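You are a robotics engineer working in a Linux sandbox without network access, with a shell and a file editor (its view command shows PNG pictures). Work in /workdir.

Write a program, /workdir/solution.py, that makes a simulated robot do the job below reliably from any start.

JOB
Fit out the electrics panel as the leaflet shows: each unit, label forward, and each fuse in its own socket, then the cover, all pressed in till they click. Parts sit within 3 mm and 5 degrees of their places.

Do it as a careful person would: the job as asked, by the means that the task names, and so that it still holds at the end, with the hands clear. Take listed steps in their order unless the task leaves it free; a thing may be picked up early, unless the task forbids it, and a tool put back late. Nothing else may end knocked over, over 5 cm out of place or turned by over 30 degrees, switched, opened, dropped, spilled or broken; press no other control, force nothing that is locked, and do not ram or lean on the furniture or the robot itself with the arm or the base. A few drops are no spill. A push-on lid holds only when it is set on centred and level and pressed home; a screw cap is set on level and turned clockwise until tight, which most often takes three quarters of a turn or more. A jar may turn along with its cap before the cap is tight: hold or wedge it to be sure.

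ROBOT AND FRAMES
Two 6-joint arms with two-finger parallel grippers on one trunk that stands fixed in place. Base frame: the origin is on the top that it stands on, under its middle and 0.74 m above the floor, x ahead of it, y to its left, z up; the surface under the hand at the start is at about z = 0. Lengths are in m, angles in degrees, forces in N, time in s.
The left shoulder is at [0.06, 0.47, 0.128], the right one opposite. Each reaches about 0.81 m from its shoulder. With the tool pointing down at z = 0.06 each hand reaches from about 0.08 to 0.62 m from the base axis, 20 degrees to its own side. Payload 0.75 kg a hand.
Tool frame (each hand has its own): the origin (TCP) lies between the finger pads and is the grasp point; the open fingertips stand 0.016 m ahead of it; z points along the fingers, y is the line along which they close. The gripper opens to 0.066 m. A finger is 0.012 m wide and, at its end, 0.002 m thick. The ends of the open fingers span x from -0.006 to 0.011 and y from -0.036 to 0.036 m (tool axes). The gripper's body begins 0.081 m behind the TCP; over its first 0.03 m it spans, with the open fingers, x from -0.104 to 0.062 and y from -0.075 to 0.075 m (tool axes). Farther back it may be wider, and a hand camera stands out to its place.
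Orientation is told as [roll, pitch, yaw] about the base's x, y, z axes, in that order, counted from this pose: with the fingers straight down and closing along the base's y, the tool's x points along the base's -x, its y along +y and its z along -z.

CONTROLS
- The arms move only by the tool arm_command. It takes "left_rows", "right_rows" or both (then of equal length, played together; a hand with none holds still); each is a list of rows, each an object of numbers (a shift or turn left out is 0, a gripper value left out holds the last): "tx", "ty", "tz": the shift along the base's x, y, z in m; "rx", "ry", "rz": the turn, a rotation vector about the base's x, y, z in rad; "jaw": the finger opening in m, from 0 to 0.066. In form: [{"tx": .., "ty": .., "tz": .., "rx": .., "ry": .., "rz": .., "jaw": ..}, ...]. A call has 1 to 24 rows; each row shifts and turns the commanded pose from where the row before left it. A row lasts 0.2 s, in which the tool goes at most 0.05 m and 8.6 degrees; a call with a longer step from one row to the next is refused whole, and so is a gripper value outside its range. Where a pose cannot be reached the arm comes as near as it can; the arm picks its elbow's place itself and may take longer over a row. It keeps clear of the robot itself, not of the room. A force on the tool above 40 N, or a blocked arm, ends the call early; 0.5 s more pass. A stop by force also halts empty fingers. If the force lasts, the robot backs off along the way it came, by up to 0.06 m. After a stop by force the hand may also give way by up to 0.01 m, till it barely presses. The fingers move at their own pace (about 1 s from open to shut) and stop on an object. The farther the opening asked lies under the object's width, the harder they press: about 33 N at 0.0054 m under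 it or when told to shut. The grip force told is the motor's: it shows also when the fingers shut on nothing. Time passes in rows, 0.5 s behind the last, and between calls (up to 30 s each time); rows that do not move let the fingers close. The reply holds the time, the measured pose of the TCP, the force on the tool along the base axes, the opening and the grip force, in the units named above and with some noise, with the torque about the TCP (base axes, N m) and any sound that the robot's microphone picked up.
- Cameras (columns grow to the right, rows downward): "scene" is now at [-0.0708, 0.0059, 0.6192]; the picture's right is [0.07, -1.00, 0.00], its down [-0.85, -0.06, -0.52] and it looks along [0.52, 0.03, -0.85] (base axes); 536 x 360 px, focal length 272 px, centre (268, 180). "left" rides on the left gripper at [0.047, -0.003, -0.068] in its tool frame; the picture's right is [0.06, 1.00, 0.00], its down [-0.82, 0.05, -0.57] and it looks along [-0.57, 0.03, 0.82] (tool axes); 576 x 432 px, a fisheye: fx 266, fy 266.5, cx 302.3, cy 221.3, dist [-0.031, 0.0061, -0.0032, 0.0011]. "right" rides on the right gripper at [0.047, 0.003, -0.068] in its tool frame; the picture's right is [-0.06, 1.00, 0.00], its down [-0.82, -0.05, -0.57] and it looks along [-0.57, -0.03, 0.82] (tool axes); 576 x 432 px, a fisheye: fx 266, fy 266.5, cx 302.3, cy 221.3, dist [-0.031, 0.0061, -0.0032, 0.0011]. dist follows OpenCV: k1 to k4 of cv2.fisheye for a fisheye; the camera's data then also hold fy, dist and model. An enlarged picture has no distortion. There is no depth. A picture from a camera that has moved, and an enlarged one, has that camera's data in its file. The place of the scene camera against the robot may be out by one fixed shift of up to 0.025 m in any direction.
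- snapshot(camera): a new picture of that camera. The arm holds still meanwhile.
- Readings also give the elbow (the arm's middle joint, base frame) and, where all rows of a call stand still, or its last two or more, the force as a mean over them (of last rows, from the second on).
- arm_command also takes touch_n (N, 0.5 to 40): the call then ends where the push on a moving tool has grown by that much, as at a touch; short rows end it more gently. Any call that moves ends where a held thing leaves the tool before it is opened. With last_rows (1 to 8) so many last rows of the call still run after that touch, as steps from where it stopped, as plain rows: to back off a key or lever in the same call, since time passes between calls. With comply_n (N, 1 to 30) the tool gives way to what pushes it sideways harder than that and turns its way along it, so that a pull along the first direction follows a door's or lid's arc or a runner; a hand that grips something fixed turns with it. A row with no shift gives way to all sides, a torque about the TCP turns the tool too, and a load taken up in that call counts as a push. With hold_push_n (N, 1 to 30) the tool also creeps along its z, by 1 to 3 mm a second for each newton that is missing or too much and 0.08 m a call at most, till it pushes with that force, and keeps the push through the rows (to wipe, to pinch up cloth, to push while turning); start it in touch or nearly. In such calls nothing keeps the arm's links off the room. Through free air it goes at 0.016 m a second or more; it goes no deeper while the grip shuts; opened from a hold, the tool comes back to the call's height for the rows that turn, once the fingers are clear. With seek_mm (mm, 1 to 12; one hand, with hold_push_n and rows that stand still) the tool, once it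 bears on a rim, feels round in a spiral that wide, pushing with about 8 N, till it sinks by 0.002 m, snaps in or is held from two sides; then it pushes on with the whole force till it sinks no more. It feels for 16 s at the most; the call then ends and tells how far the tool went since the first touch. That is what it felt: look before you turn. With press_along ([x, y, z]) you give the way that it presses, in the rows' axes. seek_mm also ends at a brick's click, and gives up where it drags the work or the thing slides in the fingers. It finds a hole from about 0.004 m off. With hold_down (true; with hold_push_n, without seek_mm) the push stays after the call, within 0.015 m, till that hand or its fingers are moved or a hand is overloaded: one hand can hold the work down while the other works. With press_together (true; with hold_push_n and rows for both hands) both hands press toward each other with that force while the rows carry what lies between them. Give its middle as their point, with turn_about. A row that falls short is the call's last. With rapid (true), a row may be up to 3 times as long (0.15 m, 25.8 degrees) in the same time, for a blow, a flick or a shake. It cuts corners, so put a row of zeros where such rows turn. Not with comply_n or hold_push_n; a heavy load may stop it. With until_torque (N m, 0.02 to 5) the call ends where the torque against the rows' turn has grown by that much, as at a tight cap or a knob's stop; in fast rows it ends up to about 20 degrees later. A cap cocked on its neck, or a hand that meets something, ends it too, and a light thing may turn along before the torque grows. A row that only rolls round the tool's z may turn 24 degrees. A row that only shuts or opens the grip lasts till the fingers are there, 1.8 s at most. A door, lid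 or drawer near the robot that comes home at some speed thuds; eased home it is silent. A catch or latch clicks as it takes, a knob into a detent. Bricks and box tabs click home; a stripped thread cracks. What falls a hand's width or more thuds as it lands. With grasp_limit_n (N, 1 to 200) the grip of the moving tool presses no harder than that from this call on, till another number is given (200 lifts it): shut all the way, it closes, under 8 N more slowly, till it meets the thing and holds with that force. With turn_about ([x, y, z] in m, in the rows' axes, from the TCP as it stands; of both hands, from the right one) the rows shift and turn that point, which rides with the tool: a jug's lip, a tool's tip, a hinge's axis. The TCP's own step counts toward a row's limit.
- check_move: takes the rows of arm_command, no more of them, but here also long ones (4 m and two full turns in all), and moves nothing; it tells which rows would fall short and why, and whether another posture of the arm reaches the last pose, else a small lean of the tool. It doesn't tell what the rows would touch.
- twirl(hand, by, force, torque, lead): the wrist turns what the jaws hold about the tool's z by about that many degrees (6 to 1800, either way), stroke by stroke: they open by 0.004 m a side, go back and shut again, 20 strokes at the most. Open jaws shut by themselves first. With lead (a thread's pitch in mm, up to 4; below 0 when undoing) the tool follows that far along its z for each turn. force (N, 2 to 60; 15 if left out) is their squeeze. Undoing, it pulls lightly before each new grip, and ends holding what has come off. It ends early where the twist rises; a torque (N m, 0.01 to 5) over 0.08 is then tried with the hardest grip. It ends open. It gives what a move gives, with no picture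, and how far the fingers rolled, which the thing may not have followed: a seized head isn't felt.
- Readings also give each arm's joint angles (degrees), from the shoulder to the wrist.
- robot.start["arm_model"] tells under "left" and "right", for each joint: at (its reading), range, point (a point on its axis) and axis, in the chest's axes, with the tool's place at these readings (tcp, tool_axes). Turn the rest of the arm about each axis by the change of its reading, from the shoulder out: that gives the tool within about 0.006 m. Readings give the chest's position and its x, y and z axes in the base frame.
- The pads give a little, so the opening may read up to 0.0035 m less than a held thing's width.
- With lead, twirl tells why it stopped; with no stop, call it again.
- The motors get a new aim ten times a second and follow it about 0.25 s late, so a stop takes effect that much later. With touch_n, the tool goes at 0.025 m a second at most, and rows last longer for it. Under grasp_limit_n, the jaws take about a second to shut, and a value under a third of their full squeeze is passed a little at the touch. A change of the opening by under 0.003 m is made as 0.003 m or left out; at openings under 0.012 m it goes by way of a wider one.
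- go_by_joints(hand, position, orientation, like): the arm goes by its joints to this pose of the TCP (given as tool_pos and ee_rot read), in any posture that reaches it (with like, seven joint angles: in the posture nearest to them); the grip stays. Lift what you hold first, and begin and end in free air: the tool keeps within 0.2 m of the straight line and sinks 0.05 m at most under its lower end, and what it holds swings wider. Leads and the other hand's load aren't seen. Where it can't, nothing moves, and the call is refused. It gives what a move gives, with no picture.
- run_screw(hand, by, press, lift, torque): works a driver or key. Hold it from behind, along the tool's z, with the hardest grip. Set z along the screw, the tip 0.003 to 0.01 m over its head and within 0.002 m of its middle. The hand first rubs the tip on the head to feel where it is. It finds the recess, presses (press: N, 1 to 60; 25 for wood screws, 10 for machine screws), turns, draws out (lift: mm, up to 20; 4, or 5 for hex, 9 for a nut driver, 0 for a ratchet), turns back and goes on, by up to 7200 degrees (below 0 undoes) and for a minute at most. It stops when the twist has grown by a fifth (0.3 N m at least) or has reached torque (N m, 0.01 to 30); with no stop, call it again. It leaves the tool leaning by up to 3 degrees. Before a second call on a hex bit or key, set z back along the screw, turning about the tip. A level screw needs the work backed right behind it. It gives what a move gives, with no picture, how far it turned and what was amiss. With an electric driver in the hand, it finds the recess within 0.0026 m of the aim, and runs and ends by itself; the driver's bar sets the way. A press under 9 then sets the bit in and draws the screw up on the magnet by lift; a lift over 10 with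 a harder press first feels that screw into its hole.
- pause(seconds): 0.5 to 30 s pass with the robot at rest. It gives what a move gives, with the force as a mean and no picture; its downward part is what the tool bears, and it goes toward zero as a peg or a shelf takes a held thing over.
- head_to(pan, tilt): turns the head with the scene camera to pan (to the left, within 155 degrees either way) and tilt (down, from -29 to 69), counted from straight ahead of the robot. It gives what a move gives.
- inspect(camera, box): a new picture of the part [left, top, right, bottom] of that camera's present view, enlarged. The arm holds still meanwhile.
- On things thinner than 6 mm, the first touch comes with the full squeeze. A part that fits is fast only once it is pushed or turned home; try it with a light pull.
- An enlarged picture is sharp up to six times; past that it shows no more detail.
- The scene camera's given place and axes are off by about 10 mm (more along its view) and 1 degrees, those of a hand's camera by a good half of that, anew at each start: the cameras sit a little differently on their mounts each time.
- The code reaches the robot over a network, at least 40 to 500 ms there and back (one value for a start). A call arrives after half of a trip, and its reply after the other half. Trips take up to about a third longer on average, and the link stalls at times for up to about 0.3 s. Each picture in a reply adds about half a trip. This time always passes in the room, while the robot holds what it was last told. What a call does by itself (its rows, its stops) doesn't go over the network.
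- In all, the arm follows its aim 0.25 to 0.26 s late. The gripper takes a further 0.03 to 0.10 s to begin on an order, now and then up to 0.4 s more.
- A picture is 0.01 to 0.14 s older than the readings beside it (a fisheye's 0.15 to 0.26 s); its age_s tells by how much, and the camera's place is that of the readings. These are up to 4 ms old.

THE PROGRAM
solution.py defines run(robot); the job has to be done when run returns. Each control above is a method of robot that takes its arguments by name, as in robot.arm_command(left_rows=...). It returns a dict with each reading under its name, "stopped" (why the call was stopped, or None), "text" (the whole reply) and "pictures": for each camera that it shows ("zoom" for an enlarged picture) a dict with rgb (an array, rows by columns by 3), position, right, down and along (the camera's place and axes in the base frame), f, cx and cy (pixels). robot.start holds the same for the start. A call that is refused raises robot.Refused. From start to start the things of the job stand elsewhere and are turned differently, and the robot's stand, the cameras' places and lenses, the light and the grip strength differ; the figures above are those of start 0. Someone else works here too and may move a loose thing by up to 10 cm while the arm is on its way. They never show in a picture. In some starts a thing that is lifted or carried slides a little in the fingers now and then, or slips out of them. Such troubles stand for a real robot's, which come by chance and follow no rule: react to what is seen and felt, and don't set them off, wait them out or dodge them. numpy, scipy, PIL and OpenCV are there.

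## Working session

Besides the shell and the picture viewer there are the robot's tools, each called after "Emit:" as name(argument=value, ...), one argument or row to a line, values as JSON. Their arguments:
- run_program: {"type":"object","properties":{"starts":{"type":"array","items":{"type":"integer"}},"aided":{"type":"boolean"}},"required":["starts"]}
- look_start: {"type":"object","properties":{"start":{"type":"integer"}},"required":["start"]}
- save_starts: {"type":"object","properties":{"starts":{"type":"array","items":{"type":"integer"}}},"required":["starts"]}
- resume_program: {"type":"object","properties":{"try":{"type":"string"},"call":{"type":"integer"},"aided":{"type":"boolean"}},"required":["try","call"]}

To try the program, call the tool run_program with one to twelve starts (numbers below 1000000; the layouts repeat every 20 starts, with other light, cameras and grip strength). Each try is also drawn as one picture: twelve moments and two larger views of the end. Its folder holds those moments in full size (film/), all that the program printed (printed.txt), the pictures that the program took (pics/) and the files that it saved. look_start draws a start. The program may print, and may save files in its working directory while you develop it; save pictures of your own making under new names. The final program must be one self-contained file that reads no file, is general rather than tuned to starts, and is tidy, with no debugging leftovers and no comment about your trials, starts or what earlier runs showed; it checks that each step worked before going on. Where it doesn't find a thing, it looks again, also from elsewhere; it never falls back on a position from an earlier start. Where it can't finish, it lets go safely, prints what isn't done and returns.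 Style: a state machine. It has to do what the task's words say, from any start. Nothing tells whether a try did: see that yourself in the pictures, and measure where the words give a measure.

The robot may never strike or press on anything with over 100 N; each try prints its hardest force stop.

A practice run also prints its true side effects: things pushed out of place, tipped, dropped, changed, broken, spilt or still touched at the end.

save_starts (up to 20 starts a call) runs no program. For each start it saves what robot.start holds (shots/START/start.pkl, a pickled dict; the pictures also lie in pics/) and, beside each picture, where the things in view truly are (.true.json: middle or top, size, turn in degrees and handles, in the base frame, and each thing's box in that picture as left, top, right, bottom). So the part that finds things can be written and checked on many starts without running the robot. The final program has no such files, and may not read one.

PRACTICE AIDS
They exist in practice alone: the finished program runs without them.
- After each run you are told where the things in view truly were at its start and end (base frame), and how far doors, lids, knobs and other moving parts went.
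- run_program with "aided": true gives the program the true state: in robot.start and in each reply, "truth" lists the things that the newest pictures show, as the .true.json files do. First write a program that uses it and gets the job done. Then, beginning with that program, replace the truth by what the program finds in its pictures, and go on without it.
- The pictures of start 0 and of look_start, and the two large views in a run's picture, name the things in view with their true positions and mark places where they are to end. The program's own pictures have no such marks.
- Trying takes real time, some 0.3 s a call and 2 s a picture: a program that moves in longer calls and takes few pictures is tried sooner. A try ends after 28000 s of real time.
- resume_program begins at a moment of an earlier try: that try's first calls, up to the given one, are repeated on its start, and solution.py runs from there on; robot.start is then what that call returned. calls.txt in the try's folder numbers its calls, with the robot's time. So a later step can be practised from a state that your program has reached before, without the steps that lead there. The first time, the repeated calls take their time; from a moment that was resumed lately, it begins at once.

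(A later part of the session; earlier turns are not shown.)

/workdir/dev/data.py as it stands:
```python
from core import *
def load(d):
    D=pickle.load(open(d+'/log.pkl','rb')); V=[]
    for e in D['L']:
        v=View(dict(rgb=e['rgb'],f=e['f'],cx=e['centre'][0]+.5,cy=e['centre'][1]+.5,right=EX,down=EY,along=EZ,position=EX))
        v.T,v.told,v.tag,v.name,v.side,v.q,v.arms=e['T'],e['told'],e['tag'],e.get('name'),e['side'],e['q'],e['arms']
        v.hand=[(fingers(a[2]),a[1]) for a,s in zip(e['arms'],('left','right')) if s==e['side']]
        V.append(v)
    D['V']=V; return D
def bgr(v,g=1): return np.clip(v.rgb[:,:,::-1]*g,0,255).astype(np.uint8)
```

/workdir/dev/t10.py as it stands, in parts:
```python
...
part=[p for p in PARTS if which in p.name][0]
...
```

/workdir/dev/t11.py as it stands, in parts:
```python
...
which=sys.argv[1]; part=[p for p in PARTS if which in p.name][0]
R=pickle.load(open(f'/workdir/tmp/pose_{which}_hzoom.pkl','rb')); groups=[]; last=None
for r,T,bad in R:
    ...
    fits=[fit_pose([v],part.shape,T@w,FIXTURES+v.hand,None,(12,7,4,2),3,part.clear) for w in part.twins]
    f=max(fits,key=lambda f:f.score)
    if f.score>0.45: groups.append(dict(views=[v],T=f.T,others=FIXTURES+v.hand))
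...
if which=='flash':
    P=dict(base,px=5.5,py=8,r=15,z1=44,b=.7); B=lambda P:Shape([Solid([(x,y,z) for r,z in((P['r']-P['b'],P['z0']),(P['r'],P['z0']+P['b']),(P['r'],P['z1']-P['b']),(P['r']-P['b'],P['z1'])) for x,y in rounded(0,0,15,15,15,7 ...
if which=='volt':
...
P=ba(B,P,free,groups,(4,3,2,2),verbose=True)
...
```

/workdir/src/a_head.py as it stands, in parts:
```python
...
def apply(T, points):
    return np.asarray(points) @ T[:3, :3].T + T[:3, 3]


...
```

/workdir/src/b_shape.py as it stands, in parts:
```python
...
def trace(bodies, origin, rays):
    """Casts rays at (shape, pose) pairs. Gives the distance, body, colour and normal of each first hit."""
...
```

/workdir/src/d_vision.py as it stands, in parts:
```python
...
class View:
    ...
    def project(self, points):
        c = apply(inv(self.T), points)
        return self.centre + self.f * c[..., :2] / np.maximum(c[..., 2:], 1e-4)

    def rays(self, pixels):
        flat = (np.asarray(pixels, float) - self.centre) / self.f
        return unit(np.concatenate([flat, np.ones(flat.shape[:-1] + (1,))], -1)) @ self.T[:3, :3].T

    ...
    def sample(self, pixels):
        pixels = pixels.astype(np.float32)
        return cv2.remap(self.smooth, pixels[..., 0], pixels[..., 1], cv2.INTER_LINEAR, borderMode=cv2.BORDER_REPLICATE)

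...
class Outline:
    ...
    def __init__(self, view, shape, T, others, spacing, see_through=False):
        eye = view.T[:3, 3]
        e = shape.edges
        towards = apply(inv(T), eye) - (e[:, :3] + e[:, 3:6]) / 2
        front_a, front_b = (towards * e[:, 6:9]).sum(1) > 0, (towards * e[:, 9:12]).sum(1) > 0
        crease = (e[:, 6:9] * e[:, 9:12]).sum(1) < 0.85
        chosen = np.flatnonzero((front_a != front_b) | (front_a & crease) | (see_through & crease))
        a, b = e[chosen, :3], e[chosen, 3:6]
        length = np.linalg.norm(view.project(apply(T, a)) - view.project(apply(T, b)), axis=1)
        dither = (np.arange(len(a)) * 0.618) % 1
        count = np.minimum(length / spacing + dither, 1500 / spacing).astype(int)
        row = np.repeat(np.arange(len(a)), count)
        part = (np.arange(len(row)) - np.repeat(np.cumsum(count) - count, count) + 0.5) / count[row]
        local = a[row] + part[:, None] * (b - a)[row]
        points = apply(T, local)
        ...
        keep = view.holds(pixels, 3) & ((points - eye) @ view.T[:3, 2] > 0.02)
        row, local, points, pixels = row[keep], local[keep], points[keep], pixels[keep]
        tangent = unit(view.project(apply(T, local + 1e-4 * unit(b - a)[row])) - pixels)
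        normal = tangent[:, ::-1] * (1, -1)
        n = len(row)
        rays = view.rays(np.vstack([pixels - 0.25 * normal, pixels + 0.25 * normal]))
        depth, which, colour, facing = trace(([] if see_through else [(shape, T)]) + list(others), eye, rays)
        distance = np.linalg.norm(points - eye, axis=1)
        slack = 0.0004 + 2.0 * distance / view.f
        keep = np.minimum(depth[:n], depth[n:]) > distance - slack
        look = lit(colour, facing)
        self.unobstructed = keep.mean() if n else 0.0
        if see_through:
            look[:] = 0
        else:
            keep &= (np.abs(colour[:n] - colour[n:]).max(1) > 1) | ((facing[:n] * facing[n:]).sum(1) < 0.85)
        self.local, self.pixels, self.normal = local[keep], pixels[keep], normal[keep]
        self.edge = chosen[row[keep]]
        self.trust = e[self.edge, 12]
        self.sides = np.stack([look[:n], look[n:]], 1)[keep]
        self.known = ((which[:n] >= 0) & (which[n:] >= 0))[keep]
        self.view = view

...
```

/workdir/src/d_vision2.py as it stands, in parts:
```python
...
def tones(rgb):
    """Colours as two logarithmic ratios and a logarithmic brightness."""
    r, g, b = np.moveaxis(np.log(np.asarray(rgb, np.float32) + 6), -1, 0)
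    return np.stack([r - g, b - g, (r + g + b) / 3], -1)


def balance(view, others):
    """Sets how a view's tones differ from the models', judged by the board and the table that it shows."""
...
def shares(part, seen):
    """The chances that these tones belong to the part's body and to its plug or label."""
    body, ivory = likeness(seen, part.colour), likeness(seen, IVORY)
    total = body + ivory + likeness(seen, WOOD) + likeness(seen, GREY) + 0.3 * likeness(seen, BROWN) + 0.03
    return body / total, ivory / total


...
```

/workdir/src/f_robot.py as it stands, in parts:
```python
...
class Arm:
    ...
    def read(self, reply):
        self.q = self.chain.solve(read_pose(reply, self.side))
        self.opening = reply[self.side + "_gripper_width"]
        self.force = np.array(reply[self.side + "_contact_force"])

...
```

View /workdir/tmp/a.png

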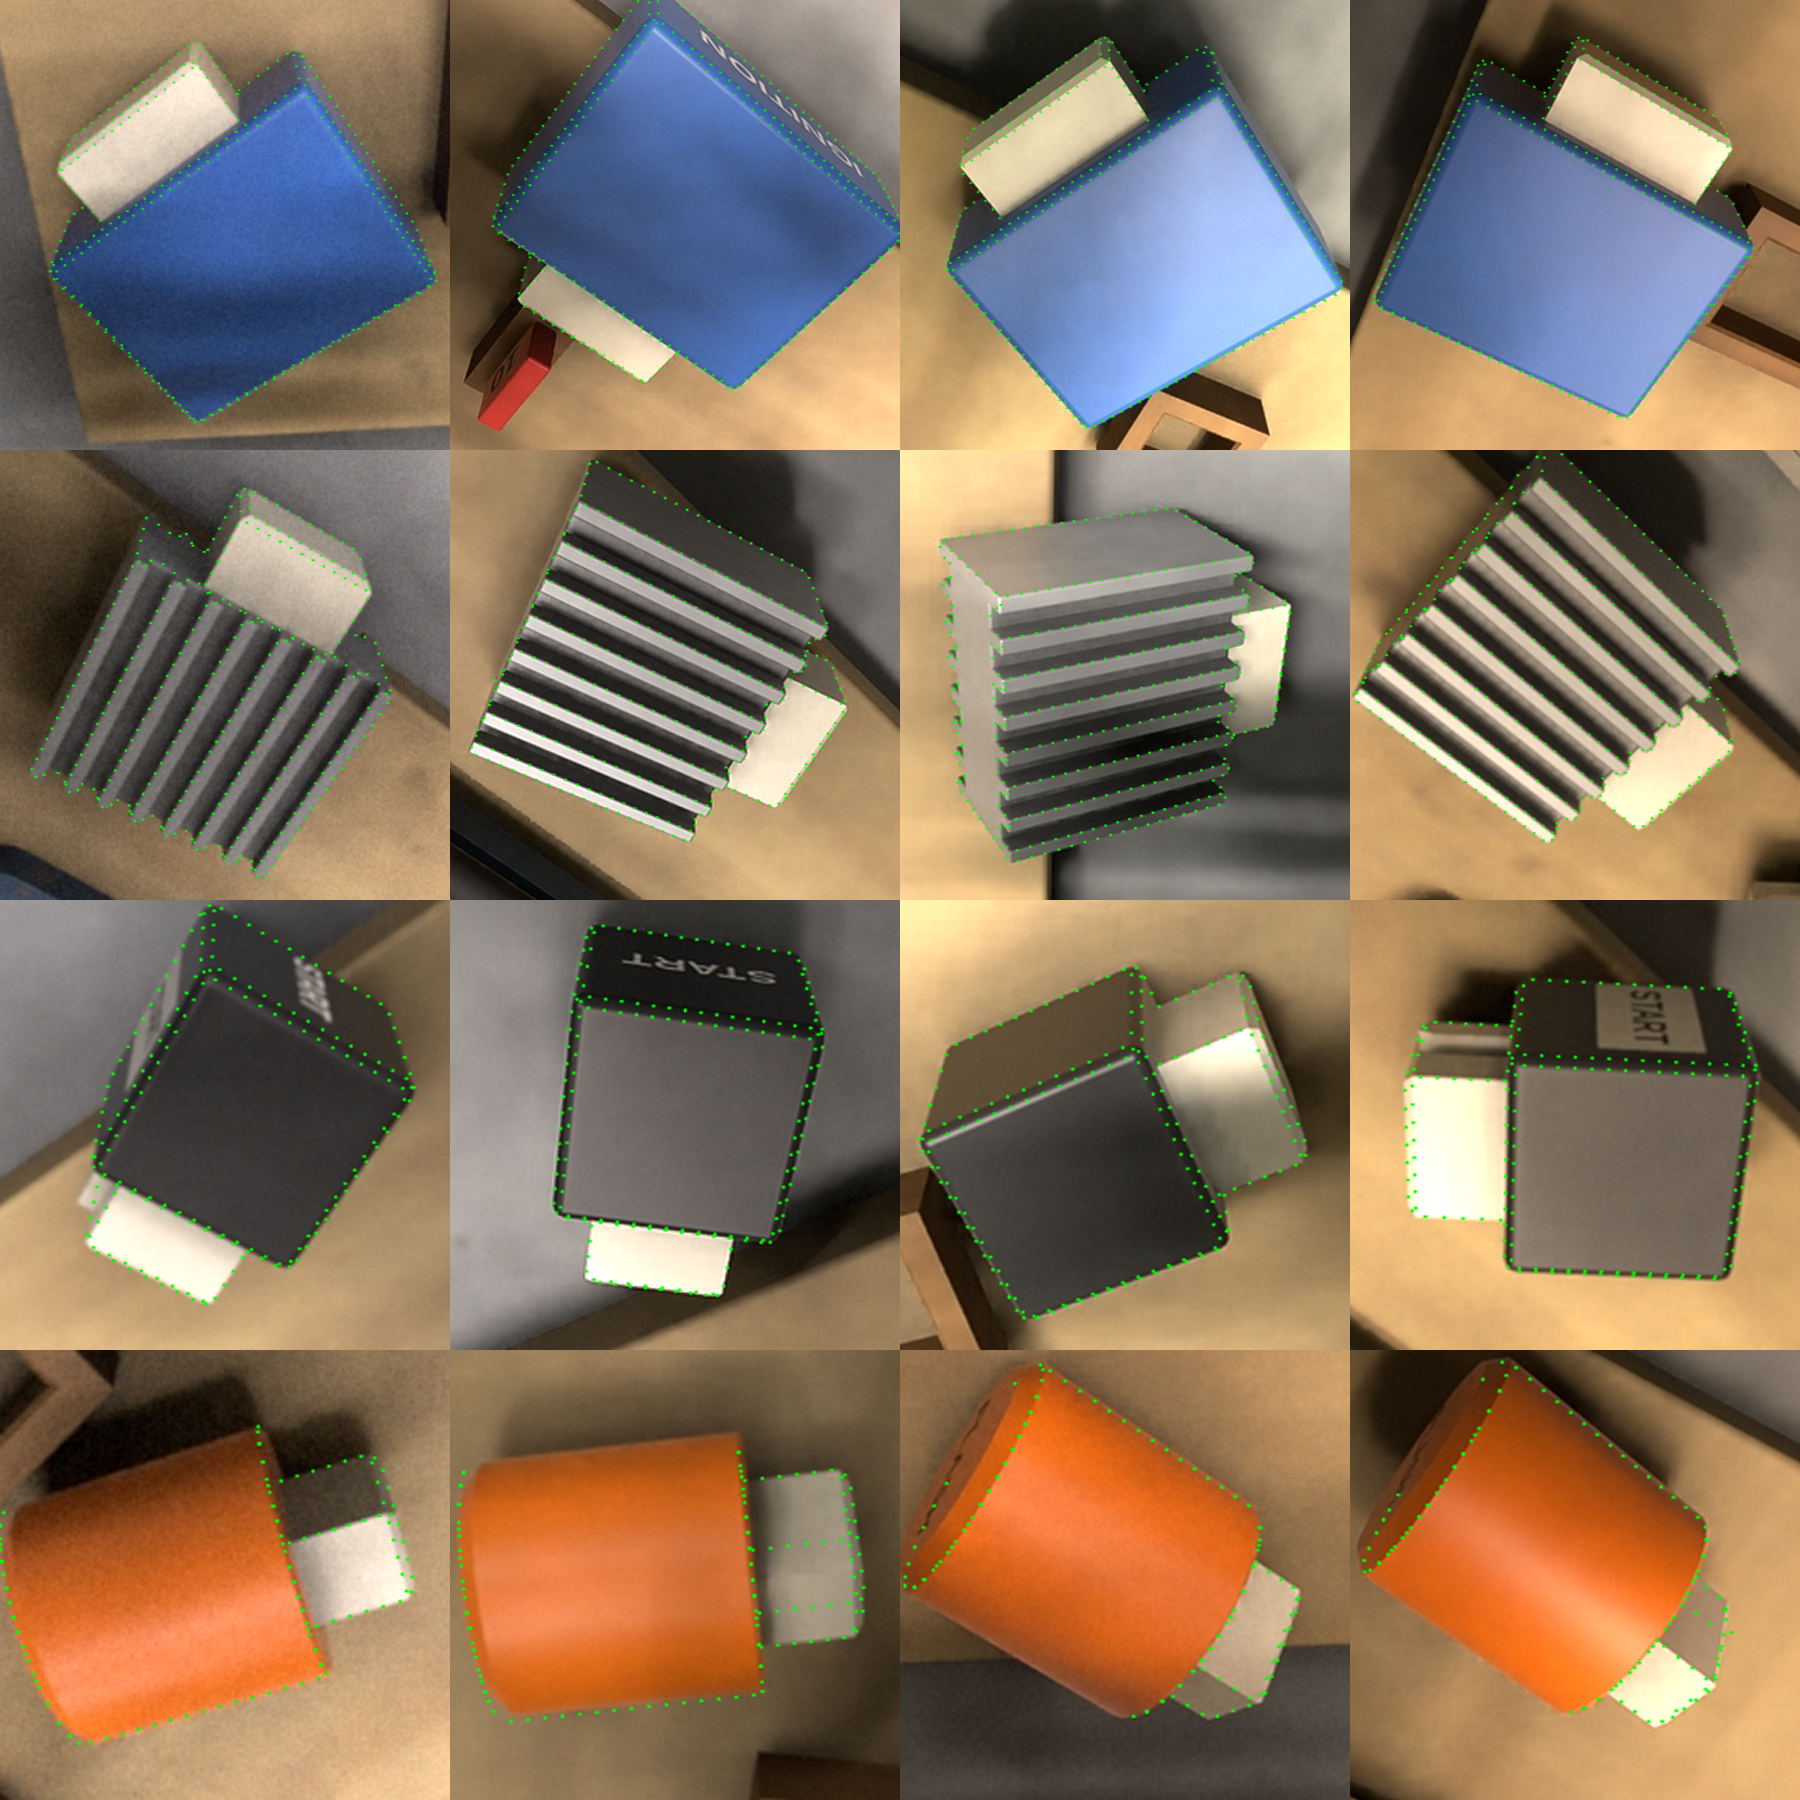

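```bash
cd /workdir && python - <<'E'
s=open('src/d_vision.py').read()
s=s.replace('''        slack = 0.0004 + 2.0 * distance / view.f
        keep = np.minimum(depth[:n], depth[n:]) > distance - slack
''','''        depth += 0.0004 + np.minimum(0.6 * np.tile(distance, 2) / view.f / (np.abs((facing * rays).sum(1)) + 1e-6), 0.004)
        keep = np.minimum(depth[:n], depth[n:]) > distance
''')
s=s.replace('''        crease = (e[:, 6:9] * e[:, 9:12]).sum(1) < 0.85
''','''        bend = (e[:, 6:9] * e[:, 9:12]).sum(1)
        crease = bend < 0.85
''')
s=s.replace("self.trust = e[self.edge, 12]","self.trust = (e[:, 12] * np.where(front_a & front_b & (bend > 0.6), 0.3, 1))[self.edge]")
open('src/d_vision.py','w').write(s)
s=open('dev/t11.py').read()
s=s.replace("(P['r']-P['b'],P['z0']),(P['r'],P['z0']+P['b']),","(P['r'],P['z0']),").replace("z1=44,b=.7","z1=44,b=1.3")
s=s.replace("f=max(fits,key=lambda f:f.score)","f=max(fits,key=lambda f:f.score+(balance(v,FIXTURES[2:]+v.hand) or 0)+pale(f.T,v))")
s=s.replace("R=pickle","""def pale(T,v):
    px=v.project(apply(T,part.middle))+np.mgrid[-150:150:3,-150:150:3].reshape(2,-1).T
    _,w,c,_=trace([(part.shape,T)]+v.hand,v.T[:3,3],v.rays(px)); b,p=shares(part,tones(v.sample(px[None])[0])-v.cast)
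    m=(w==0)&(c!=part.colour).any(1); return (p-b)[m].sum()/1000
R=pickle""",1)
open('dev/t11.py','w').write(s)
E
cd dev && export OMP_NUM_THREADS=1 OPENBLAS_NUM_THREADS=1 && python t10.py flash hzoom | grep -i bad; (for p in ignition flash; do python t11.py $p | tail -2; done > ../tmp/o1 & for p in start ; do python t11.py $p| tail -2; done > ../tmp/o2; wait; cat ../tmp/o1 ../tmp/o2)
python t10.py cover szoom; cp ../tmp/a.png ../tmp/s_cover.png;  python t10.py cover hzoom
```

```text
100 BAD [-14.   -1.9   0.9] tilt 63/90 score 0.10 merit 0.28 second 0.27 t 0.6 [-0.009 -0.016 -0.574]
100 BAD [-18.8  -9.5   5. ] tilt 84/90 score 0.17 merit 0.44 second 0.42 t 0.6 [-0.012 -0.015 -0.58 ]
bad 2 42
reach 2 score 0.573 max step 0.0
px=7.19 py=15.18 ch=0.99 p0=-0.29 z0=12.03 hx=11.93 b=1.02
reach 2 score 0.589 max step 0.11
px=5.56 py=8.10 ch=1.01 p0=-0.47 z0=11.88 b=2.01 kx=2.30 ky=1.40 k0=0.58(±0.2)
reach 2 score 0.619 max step 0.02
px=9.10 py=9.09 ch=1.01 p0=-0.10 z0=12.03 hx=13.97 b=0.97 kx=2.38 ky=1.59 k0=1.10 ly=11.11 l0=22.01 l1=34.22
102     [-0.7  2.   2.5] tilt 21/17 score 0.78 merit 0.78 second 0.74 t 0.8 [-0.005 -0.025 -0.002]
103 BAD [-0.1  0.1  1.8] tilt 178/0 score 0.63 merit 0.63 second 0.61 t 0.5 [ 0.059 -0.129 -0.109]
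105 BAD [-2.3 -0.5  4.8] tilt 19/21 score 0.71 merit 0.71 second 0.69 t 0.4 [ 0.026 -0.045 -0.064]
106 BAD [-1.3 -0.6  2.7] tilt 177/0 score 0.70 merit 0.70 second 0.70 t 0.5 [ 0.073 -0.099 -0.229]
107 BAD [1.2 0.5 0.1] tilt 178/0 score 0.61 merit 0.61 second 0.60 t 0.4 [ 0.039 -0.076 -0.299]
108 BAD [-1.8 -0.8  4.3] tilt 179/0 score 0.73 merit 0.73 second 0.69 t 0.4 [-0.    -0.003 -0.287]
114 BAD [ 4.1 -2.1 10.7] tilt 129/14 score 0.67 merit 0.67 second 0.60 t 0.4 [ 0.043 -0.116  0.045]
115 BAD [1.7 1.9 2.2] tilt 152/18 score 0.73 merit 0.73 second 0.70 t 0.4 [ 0.047 -0.061 -0.07 ]
116 BAD [-0.2 -0.2  1.4] tilt 179/0 score 0.66 merit 0.66 second 0.66 t 0.4 [ 0.035 -0.077 -0.234]
bad 18 21
bad 24 42
```

View /workdir/tmp/s_cover.png

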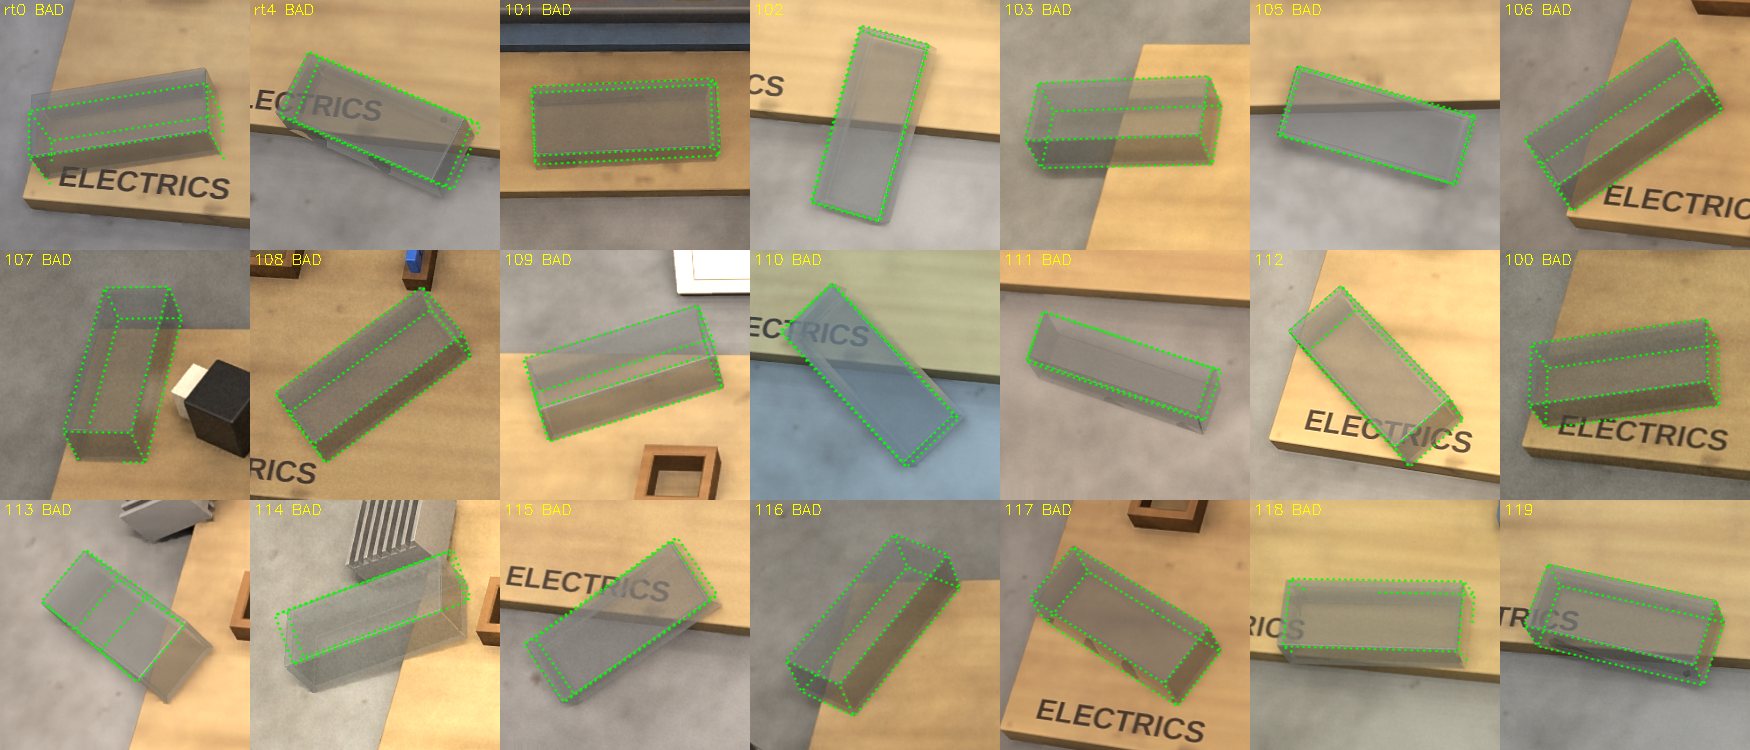

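```bash
cd /workdir && grep -h "^check" runs/012_start101/log.txt runs/012_start111/log.txt; grep -h "^sight\|^t \|fingers" runs/012_start111/log.txt; cat runs/01[23]*/log.txt | grep "^check" | python -c "
import sys,re,numpy as np
X=[]
for l in sys.stdin:
    a=re.findall(r'-?\d+\.\d*(?:e-?\d+)?',l); X.append(list(map(float,a)))
X=np.array([x for x in X if len(x)==8]); X=X[(X[:,0]>.5)&(X[:,1]>100)]; print(len(X)); print(np.percentile(abs(X[:,2:]),[50,90,100],axis=0).round(2))"
```

```text
check voltage regulator 0.1323 693.0 [ 0.934 -0.089 -1.307  0.278 -0.202  0.349]
check voltage regulator 0.3481 564.0 [ 0.609  0.105 -2.293  0.315 -0.087 -0.129]
check starter relay 0.2102 230.0 [-0.578  0.412 -2.079  0.134  0.072  0.046]
check starter relay 0.3413 523.0 [ 1.149 -0.128 -1.297 -0.023 -0.091  0.049]
check blue fuse 0.433 662.0 [-2.614 -0.176 -1.034  0.053  0.03   0.093]
check blue fuse 0.2593 703.0 [ 3.656 -2.81   0.874 -0.478 -1.361 -0.687]
check ignition unit 0.3793 399.0 [ 1.146 -3.096  0.099 -0.889 -0.228  0.112]
check ignition unit 0.4162 596.0 [-1.473 -0.653 -0.151 -0.077  0.322  0.066]
check flasher relay 0.7008 381.0 [-1.454  1.555 -0.075  0.448  0.555  0.259]
check flasher relay 0.6051 431.0 [ 0.637  0.607 -0.658  0.168 -0.239 -0.314]
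check red fuse 0.6498 351.0 [-0.143  1.363 -0.226  0.34   0.086  0.08 ]
check red fuse 0.5767 377.0 [-1.325 -2.154 -0.67  -0.68   0.413  0.142]
check fuse cover 0.6284 371.0 [-0.221 -0.412 -1.026 -0.23   0.27   0.222]
check fuse cover 0.6475 290.0 [ 1.781 -1.227 -0.46  -0.543 -0.541 -0.307]
check ignition unit 0.263 201.0 [ 0.36  -0.696  1.146  0.556 -0.13  -0.074]
check ignition unit 0.2772 303.0 [-1.333 -0.103 -1.599 -0.163  0.379  0.551]
check voltage regulator 0.1205 446.0 [ 3.134 -0.048 -3.141 -0.12  -0.531  0.927]
check voltage regulator 0.4012 613.0 [-1.385  0.942 -1.289  0.073 -0.194  0.002]
check starter relay 0.9082 69.0 [ 0.09  -0.207 -0.093  0.055 -0.093  0.261]
check starter relay 0.4146 130.0 [-0.285  0.049 -0.182 -0.115  0.031  0.306]
check blue fuse 0.3659 690.0 [-2.537  0.095  0.481 -0.669  0.755  0.156]
check blue fuse 0.5042 493.0 [ 0.22   0.887 -0.455  0.446 -0.1   -0.426]
check fuse cover 0.6522 181.0 [ 3.633  3.333 -3.459  0.076 -1.853 -0.911]
check fuse cover 0.0152 66.0 [-0.009 -0.026 -0.013  0.008  0.02  -0.046]
check flasher relay 0.4197 643.0 [ 0.659  0.02   0.17  -0.247 -0.125 -0.284]
check flasher relay 0.4796 680.0 [-2.505 -0.455 -1.795  0.199  0.304  0.125]
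check red fuse 0.6876 367.0 [-0.456  0.376  0.299  0.162 -0.093  0.122]
check red fuse 0.7578 384.0 [-0.306 -2.825 -0.662 -0.576  0.153  0.277]
fingers left 0.03 0.7017 [ 0.668  1.631  3.629 -0.058 -0.42  -0.749]
fingers left 0.066 0.3378 [ 1.223  1.49   1.895  0.046 -0.607 -0.711]
sight left 0.5902 863.0 [ 23.395  10.236 -13.937   2.97   -1.57    3.453]
t 1.7311 [ 0.053 -1.356 -0.649  2.361  3.866 -3.083] [282.478   2.206  -0.055  -0.      0.001  -0.246]
sight left 0.6518 1099.0 [ 2.544 -7.684 -7.835 -0.311  0.096  0.046]
t 2.3973 [-0.724 -2.392  1.215  2.746  2.898 -5.581] [282.01   -0.063  -0.371  -0.022   0.009  -1.914]
sight left 0.6611 1124.0 [-1.875 -4.777 -4.72   0.267  0.563  0.485]
t 1.9288 [-0.17  -1.826  0.176  2.329  3.228 -4.014] [283.34    0.855  -0.47   -0.031  -0.007  -0.779]
sight left 0.7281 940.0 [ 6.064  3.775 -0.612  0.171  0.241 -0.499]
t 1.6039 [-0.165 -0.64  -1.327  2.319  3.436 -3.95 ] [285.016  -6.811  -0.743  -0.057  -0.009  -0.893]
sight left 0.641 787.0 [ 2.565 -1.726 -2.089 -0.201 -0.562 -0.068]
t 0.5389 [-0.088 -0.446 -1.542  2.352  3.471 -3.739] [284.743  -9.134  -0.948  -0.073  -0.008  -0.735]
fingers right 0.03 0.7818 [-2.728  1.975  4.683  0.306 -0.434  0.149]
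fingers right 0.066 0.8763 [-2.81   1.967  4.832  0.317 -0.469  0.139]
sight right 0.709 870.0 [-13.129  -4.24   -1.483   0.552  -1.625  -2.073]
t 0.9338 [-0.575 -0.286  0.824 -0.44   2.045 -2.181] [291.579  -5.438  -0.905  -0.074  -0.009   0.096]
sight right 0.7343 989.0 [-1.169  0.624 -0.341 -0.318  0.1    0.188]
t 0.9084 [-0.795 -0.055  0.382 -0.141  2.245 -2.479] [292.11   -4.749  -0.923  -0.07   -0.004   0.158]
sight right 0.7039 1032.0 [-0.413 -0.017 -0.198  0.065 -0.106 -0.038]
t 0.9612 [-0.668 -0.18   0.583 -0.151  2.145 -2.249] [291.252  -4.888  -0.928  -0.067  -0.007   0.041]
sight right 0.741 922.0 [-0.229  1.502  0.02   0.281  0.111 -0.006]
t 0.8176 [-0.682 -0.036  0.332 -0.088  2.298 -2.281] [291.237  -4.287  -0.836  -0.073  -0.005   0.023]
sight right 0.6729 804.0 [-2.192  0.452 -1.302  0.007 -0.131 -0.032]
t 0.7608 [-0.496  0.176  0.009 -0.133  2.356 -1.903] [290.544  -2.586  -0.873  -0.049   0.007  -0.135]
121
[[0.68 1.14 0.41 0.32 0.21 0.16]
 [2.19 3.35 1.71 0.94 0.77 0.47]
 [3.63 5.35 4.61 1.62 1.85 0.91]]
```

```bash
cd /workdir && grep -h "^fingers" runs/01[23]*/log.txt | awk '{printf "%s %s %s | ", $2,$3,$4} NR%4==0{print ""}'; ls runs/012_start111/pics | head -60 | tr '\n' ' '; cat runs/012_start111/pics/*zoom*.json | head -30; sed -n 1,30p runs/012_start111/calls.txt | cut -c1-150
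```

```text
left 0.03 0.7261 | left 0.066 0.2899 | right 0.03 0.7544 | right 0.066 0.8279 | 
left 0.03 0.716 | left 0.066 0.867 | right 0.03 0.7414 | right 0.066 0.8841 | 
left 0.03 0.7534 | left 0.066 0.8679 | right 0.03 0.7589 | right 0.066 0.8729 | 
left 0.03 0.7526 | left 0.066 0.8776 | right 0.03 0.794 | right 0.066 0.8368 | 
left 0.03 0.7993 | left 0.066 0.8675 | right 0.03 0.845 | right 0.066 0.8938 | 
left 0.03 0.6836 | left 0.066 0.8003 | right 0.03 0.7858 | right 0.066 0.8251 | 
left 0.03 0.7737 | left 0.066 0.8536 | right 0.03 0.8388 | right 0.066 0.8797 | 
left 0.03 0.8127 | left 0.066 0.8939 | right 0.03 0.7706 | right 0.066 0.8738 | 
left 0.03 0.802 | left 0.066 0.8111 | right 0.03 0.7628 | right 0.066 0.8657 | 
left 0.03 0.7017 | left 0.066 0.3378 | right 0.03 0.7818 | right 0.066 0.8763 | 
left 0.03 0.8199 | left 0.066 0.8769 | right 0.03 0.7591 | right 0.066 0.8338 | 
left 0.03 0.8125 | left 0.066 0.8865 | right 0.03 0.7509 | right 0.066 0.8459 | 
left 0.03 0.7498 | left 0.066 0.9016 | right 0.03 0.6814 | right 0.066 0.8382 | 
left 0.03 0.8172 | left 0.066 0.8898 | right 0.03 0.7502 | right 0.066 0.8486 | 
left 0.03 0.8039 | left 0.066 0.8364 | right 0.03 0.7912 | right 0.066 0.8968 | 
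left 0.03 0.7604 | left 0.066 0.8792 | right 0.03 0.7562 | right 0.066 0.8316 | 
left 0.03 0.8211 | left 0.066 0.857 | right 0.03 0.7921 | right 0.066 0.8541 | 
left 0.03 0.7832 | left 0.066 0.8235 | right 0.03 0.858 | right 0.066 0.8741 | 
left 0.03 0.7214 | left 0.066 0.8648 | right 0.03 0.792 | right 0.066 0.8612 | 
left 0.03 0.8134 | left 0.066 0.8054 | right 0.03 0.7571 | right 0.066 0.8814 | 
000_left.json 000_left.png 000_right.json 000_right.png 000_scene.json 000_scene.png 005_zoom.json 005_zoom.png 006_zoom.json 006_zoom.png 007_scene.json 007_scene.png 008_zoom.json 008_zoom.png 009_zoom.json 009_zoom.png 010_zoom.json 010_zoom.png 011_zoom.json 011_zoom.png 012_zoom.json 012_zoom.png 013_zoom.json 013_zoom.png 014_zoom.json 014_zoom.png 015_zoom.json 015_zoom.png 016_zoom.json 016_zoom.png 017_zoom.json 017_zoom.png 018_zoom.json 018_zoom.png 019_zoom.json 019_zoom.png 020_zoom.json 020_zoom.png 021_zoom.json 021_zoom.png 025_zoom.json 025_zoom.png 027_zoom.json 027_zoom.png 028_zoom.json 028_zoom.png 031_zoom.json 031_zoom.png 034_zoom.json 034_zoom.png 036_zoom.json 036_zoom.png 039_zoom.json 039_zoom.png 045_zoom.json 045_zoom.png 047_zoom.json 047_zoom.png 048_zoom.json 048_zoom.png {"position": [-0.0572, -0.0, 0.6334], "right": [-0.0004, -1.0, 0.0], "down": [-0.7661, 0.0003, -0.6427], "along": [0.6427, -0.0002, -0.7661], "f": 262.2, "cx": 268.0, "cy": 180.0, "age_s": 0.023}{"position": [-0.0572, -0.0, 0.6334], "right": [-0.0004, -1.0, 0.0], "down": [-0.7661, 0.0003, -0.6427], "along": [0.6427, -0.0002, -0.7661], "f": 524.7, "cx": 281.8, "cy": 61.5, "age_s": 0.022}{"position": [-0.0572, -0.0, 0.6334], "right": [-0.0004, -1.0, 0.0], "down": [-0.7661, 0.0003, -0.6427], "along": [0.6427, -0.0002, -0.7661], "f": 386.4, "cx": 279.4, "cy": 94.7, "age_s": 0.044}{"position":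 [-0.0572, -0.0, 0.6334], "right": [-0.0004, -1.0, 0.0], "down": [-0.7661, 0.0003, -0.6427], "along": [0.6427, -0.0002, -0.7661], "f": 689.4, "cx": 51.1, "cy": -83.9, "age_s": 0.027}{"position": [-0.0572, -0.0, 0.6334], "right": [-0.0004, -1.0, 0.0], "down": [-0.7661, 0.0003, -0.6427], "along": [0.6427, -0.0002, -0.7661], "f": 693.9, "cx": 531.2, "cy": -80.9, "age_s": 0.045}{"position": [-0.0572, -0.0, 0.6334], "right": [-0.0004, -1.0, 0.0], "down": [-0.7661, 0.0003, -0.6427], "along": [0.6427, -0.0002, -0.7661], "f": 878.7, "cx": 47.6, "cy": 109.6, "age_s": 0.015}{"position": [-0.0572, -0.0, 0.6334], "right": [-0.0004, -1.0, 0.0], "down": [-0.7661, 0.0003, -0.6427], "along": [0.6427, -0.0002, -0.7661], "f": 883.2, "cx": 528.3, "cy": 113.0, "age_s": 0.022}{"position": [-0.0572, -0.0, 0.6334], "right": [-0.0004, -1.0, 0.0], "down": [-0.7661, 0.0003, -0.6427], "along": [0.6427, -0.0002, -0.7661], "f": 1572.9, "cx": 304.3, "cy": -84.6, "age_s": 0.039}{"position": [-0.0572, -0.0, 0.6334], "right": [-0.0004, -1.0, 0.0], "down": [-0.7661, 0.0003, -0.6427], "along": [0.6427, -0.0002, -0.7661], "f": 1572.9, "cx": 490.3, "cy": 114.0, "age_s": 0.033}{"position": [-0.0572, -0.0, 0.6334], "right": [-0.0004, -1.0, 0.0], "down": [-0.7661, 0.0003, -0.6427], "along": [0.6427, -0.0002, -0.7661], "f": 1572.9, "cx": 1017.1, "cy": -121.2, "age_s": 0.04}{"position": [-0.0572, -0.0, 0.6334], "right": [-0.0004, -1.0, 0.0], "down": [-0.7661, 0.0003, -0.6427], "along": [0.6427, -0.0002, -0.7661], "f": 1571.7, "cx": 709.3, "cy": 194.4, "age_s": 0.047}{"position": [-0.0572, -0.0, 0.6334], "right": [-0.0004, -1.0, 0.0], "down": [-0.7661, 0.0003, -0.6427], "along": [0.6427, -0.0002, -0.7661], "f": 1572.9, "cx": -218.3, "cy": -83.4, "age_s": 0.031}{"position": [-0.0572, -0.0, 0.6334], "right": [-0.0004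, -1.0, 0.0], "down": [-0.7661, 0.0003, -0.6427], "along": [0.6427, -0.0002, -0.7661], "f": 1572.9, "cx": -92.3, "cy": -279.0, "age_s": 0.032}{"position": [-0.0572, -0.0, 0.6334], "right": [-0.0004, -1.0, 0.0], "down": [-0.7661, 0.0003, -0.6427], "along": [0.6427, -0.0002, -0.7661], "f": 1572.9, "cx": 691.3, "cy": -126.0, "age_s": 0.035}{"position": [-0.0572, -0.0, 0.6334], "right": [-0.0004, -1.0, 0.0], "down": [-0.7661, 0.0003, -0.6427], "along": [0.6427, -0.0002, -0.7661], "f": 1571.7, "cx": -205.0, "cy": -279.9, "age_s": 0.019}{"position": [-0.0572, -0.0, 0.6334], "right": [-0.0004, -1.0, 0.0], "down": [-0.7661, 0.0003, -0.6427], "along": [0.6427, -0.0002, -0.7661], "f": 1572.9, "cx": 519.7, "cy": -553.8, "age_s": 0.026}{"position": [0.2216, 0.0419, 0.252], "right": [-0.0498, 0.9988, -0.0041], "down": [0.8181, 0.0431, 0.5734], "along": [0.5729, 0.0252, -0.8192], "f": 331.9, "cx": 288.6, "cy": 406.6, "age_s": 0.253}{"position": [0.2214, 0.0422, 0.2516], "right": [-0.049, 0.9988, -0.0026], "down": [0.8166, 0.0417, 0.5758], "along": [0.5751, 0.026, -0.8176], "f": 331.9, "cx": 288.6, "cy": 406.6, "age_s": 0.24}{"position": [0.2214, 0.0422, 0.2516], "right": [-0.049, 0.9988, -0.0026], "down": [0.8166, 0.0416, 0.5758], "along": [0.5751, 0.026, -0.8176], "f": 228.2, "cx": 288.7, "cy": 381.9, "age_s": 0.244}{"position": [0.2751, 0.1141, 0.1693], "right": [0.9638, 0.2653, -0.0241], "down": [0.1861, -0.6059, 0.7736], "along": [0.1906, -0.7501, -0.6333], "f": 228.2, "cx": 288.7, "cy": 381.9, "age_s": 0.252}{"position": [0.2235, -0.0043, 0.1941], "right": [-0.8699, 0.3618, -0.3353], "down": [0.2561, 0.9122, 0.3197], "along": [0.4216, 0.1922, -0.8862], "f": 228.2, "cx": 288.7, "cy": 381.9, "age_s": 0.24}{"position": [0.293, 0.094, 0.1957], "right": [0.1541, 0.8789, -0.4516], "down":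 [0.9388, 0.0122, 0.3442], "along": [0.308, -0.477, -0.8232], "f": 228.2, "cx": 288.7, "cy": 381.9, "age_s": 0.255}{"position": [0.2804, 0.2654, 0.2162], "right": [0.9957, -0.0797, 0.0462], "down": [-0.0918, -0.8192, 0.5661], "along": [-0.0073, -0.5679, -0.823], "f": 228.2, "cx": 288.7, "cy": 381.9, "age_s": 0.244}{"position": [0.2105, -0.0346, 0.2441], "right": [0.0749, 0.9972, 0.0016], "down": [0.8133, -0.062, 0.5785], "along": [0.577, -0.042, -0.8157], "f": 331.9, "cx": 288.6, "cy": 406.6, "age_s": 0.24}{"position": [0.2104, -0.0349, 0.2446], "right": [0.0747, 0.9972, -0.0009], "down": [0.8144, -0.0605, 0.5771], "along": [0.5754, -0.0438, -0.8167], "f": 331.9, "cx": 288.6, "cy": 406.6, "age_s": 0.24}{"position": [0.2104, -0.0349, 0.2447], "right": [0.0747, 0.9972, -0.0006], "down": [0.8144, -0.0606, 0.5771], "along": [0.5755, -0.0436, -0.8167], "f": 228.2, "cx": 288.7, "cy": 381.9, "age_s": 0.234}{"position": [0.2763, -0.1107, 0.1825], "right": [-0.9657, 0.252, 0.0619], "down": [0.2015, 0.5781, 0.7907], "along": [0.1634, 0.7761, -0.6091], "f": 228.2, "cx": 288.7, "cy": 381.9, "age_s": 0.243}{"position": [0.2261, -0.002, 0.2075], "right": [0.8777, 0.3515, 0.3258], "down": [0.2584, -0.9196, 0.2959], "along": [0.4036, -0.1756, -0.8979], "f": 228.2, "cx": 288.7, "cy": 381.9, "age_s": 0.214}{"position": [0.292, -0.0951, 0.2136], "right": [-0.1718, 0.8504, 0.4973], "down": [0.941, -0.0076, 0.3382], "along": [0.2914, 0.5261, -0.7989], "f": 228.2, "cx": 288.7, "cy": 381.9, "age_s": 0.216}{"position": [0.2786, -0.2709, 0.226], "right": [-0.996, -0.0838, -0.0301], "down": [-0.0852, 0.7976, 0.5971], "along": [-0.0261, 0.5973, -0.8016], "f": 228.2, "cx": 288.7, "cy": 381.9, "age_s": 0.231}{"position": [0.3432, 0.1007, 0.1533], "right": [0.2467, 0.9689, 0.0185], "down": [0.7614, -0.2055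, 0.6149], "along": [0.5996, -0.1375, -0.7884], "f": 625.7, "cx": 278.7, "cy": 437.7, "age_s": 0.261}{"position": [0.4569, 0.1321, 0.1577], "right": [0.7174, -0.696, 0.0291], "down": [-0.596, -0.5915, 0.5431], "along": [-0.3608, -0.4069, -0.8392], "f": 637.7, "cx": 281.4, "cy": 427.0, "age_s": 0.247}{"position": [0.2175, 0.3222, 0.1535], "right": [0.2518, 0.9676, 0.0185], "down": [0.7672, -0.2112, 0.6057], "along": [0.5899, -0.1383, -0.7955], "f": 628.8, "cx": 282.9, "cy": 424.4, "age_s": 0.25}{"position": [0.3314, 0.3499, 0.1573], "right": [0.7102, -0.7038, 0.0165], "down": [-0.5972, -0.59, 0.5433], "along": [-0.3727, -0.3957, -0.8394], "f": 627.5, "cx": 285.1, "cy": 430.3, "age_s": 0.259}{"position": [0.4089, 0.1776, 0.1424], "right": [-0.4292, 0.9032, -0.0059], "down": [0.7131, 0.3428, 0.6116], "along": [0.5544, 0.2583, -0.7911], "f": 631.3, "cx": 279.2, "cy": 435.6, "age_s": 0.253}{"position": [0.4542, 0.2714, 0.1441], "right": [0.9634, 0.2632, 0.0508], "down": [0.1888, -0.8007, 0.5686], "along": [0.1903, -0.5382, -0.8211], "f": 632.7, "cx": 293.6, "cy": 428.2, "age_s": 0.25}{"position": [0.2217, 0.199, 0.1586], "right": [0.568, 0.8228, 0.0225], "down": [0.6466, -0.4629, 0.6063], "along": [0.5093, -0.3299, -0.7948], "f": 632.3, "cx": 287.4, "cy": 426.8, "age_s": 0.239}{"position": [0.3378, 0.1844, 0.1617], "right": [0.4214, -0.9067, 0.0186], "down": [-0.7657, -0.3447, 0.5429], "along": [-0.4858, -0.243, -0.8396], "f": 624.0, "cx": 287.4, "cy": 432.9, "age_s": 0.235}{"position": [0.0912, 0.1333, 0.1451], "right": [0.9643, 0.2625, 0.0348], "down": [0.1906, -0.7791, 0.5972], "along": [0.1839, -0.5693, -0.8013], "f": 622.7, "cx": 292.4, "cy": 424.4, "age_s": 0.229}{"position": [0.1694, 0.0484, 0.151], "right": [-0.2537, -0.9672, 0.0107], "down": [-0.8116, 0.2188, 0.5418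], "along": [-0.5263, 0.1288, -0.8405], "f": 626.1, "cx": 293.7, "cy": 442.0, "age_s": 0.256}{"position": [0.2029, -0.046, 0.1687], "right": [-0.5063, 0.823, -0.2576], "down": [0.6802, 0.5647, 0.4674], "along": [0.5302, 0.0615, -0.8457], "f": 662.9, "cx": 274.7, "cy": 373.8, "age_s": 0.232}{"position": [0.237, -0.2414, 0.1705], "right": [-0.2542, 0.9668, 0.0264], "down": [0.7748, 0.1872, 0.6038], "along": [0.5788, 0.174, -0.7968], "f": 630.6, "cx": 274.7, "cy": 427.4, "age_s": 0.227}{"position": [0.3511, -0.2705, 0.1723], "right": [-0.7051, -0.7081, -0.0389], "down": [-0.5963, 0.5623, 0.5729], "along": [-0.3838, 0.4272, -0.8186], "f": 635.2, "cx": 275.1, "cy": 423.4, "age_s": 0.213}{"position": [0.1557, -0.1961, 0.1724], "right": [-0.5734, 0.819, 0.0227], "down": [0.6585, 0.4443, 0.6074], "along": [0.4874, 0.3632, -0.794], "f": 635.8, "cx": 269.4, "cy": 437.2, "age_s": 0.221}{"position": [0.2717, -0.1832, 0.1714], "right": [-0.4228, -0.9052, -0.0419], "down": [-0.7522, 0.3248, 0.5734], "along": [-0.5054, 0.2739, -0.8183], "f": 629.9, "cx": 270.0, "cy": 423.9, "age_s": 0.217}{"position": [0.2013, -0.0909, 0.1676], "right": [-0.3391, 0.9024, 0.2657], "down": [0.7573, 0.0943, 0.6462], "along": [0.558, 0.4204, -0.7155], "f": 662.9, "cx": 261.3, "cy": 371.3, "age_s": 0.244}1 3.8 s arm_command
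2 7.2 s arm_command
3 8.6 s head_to
4 8.8 s inspect
5 10.2 s inspect
6 10.7 s snapshot
7 10.9 s inspect
8 11.2 s inspect
9 11.4 s inspect
10 11.7 s inspect
11 11.9 s inspect
12 12.2 s inspect
13 12.4 s inspect
14 12.7 s inspect
15 12.9 s inspect
16 13.2 s inspect
17 13.5 s inspect
18 13.8 s inspect
19 14.0 s inspect
20 14.2 s inspect
21 18.9 s arm_command
22 20.6 s arm_command
23 20.7 s inspect
24 22.6 s arm_command
25 22.8 s inspect
26 23.2 s inspect
27 27.6 s arm_command
28 27.8 s inspect
29 34.1 s arm_command
30 34.3 s inspect
```

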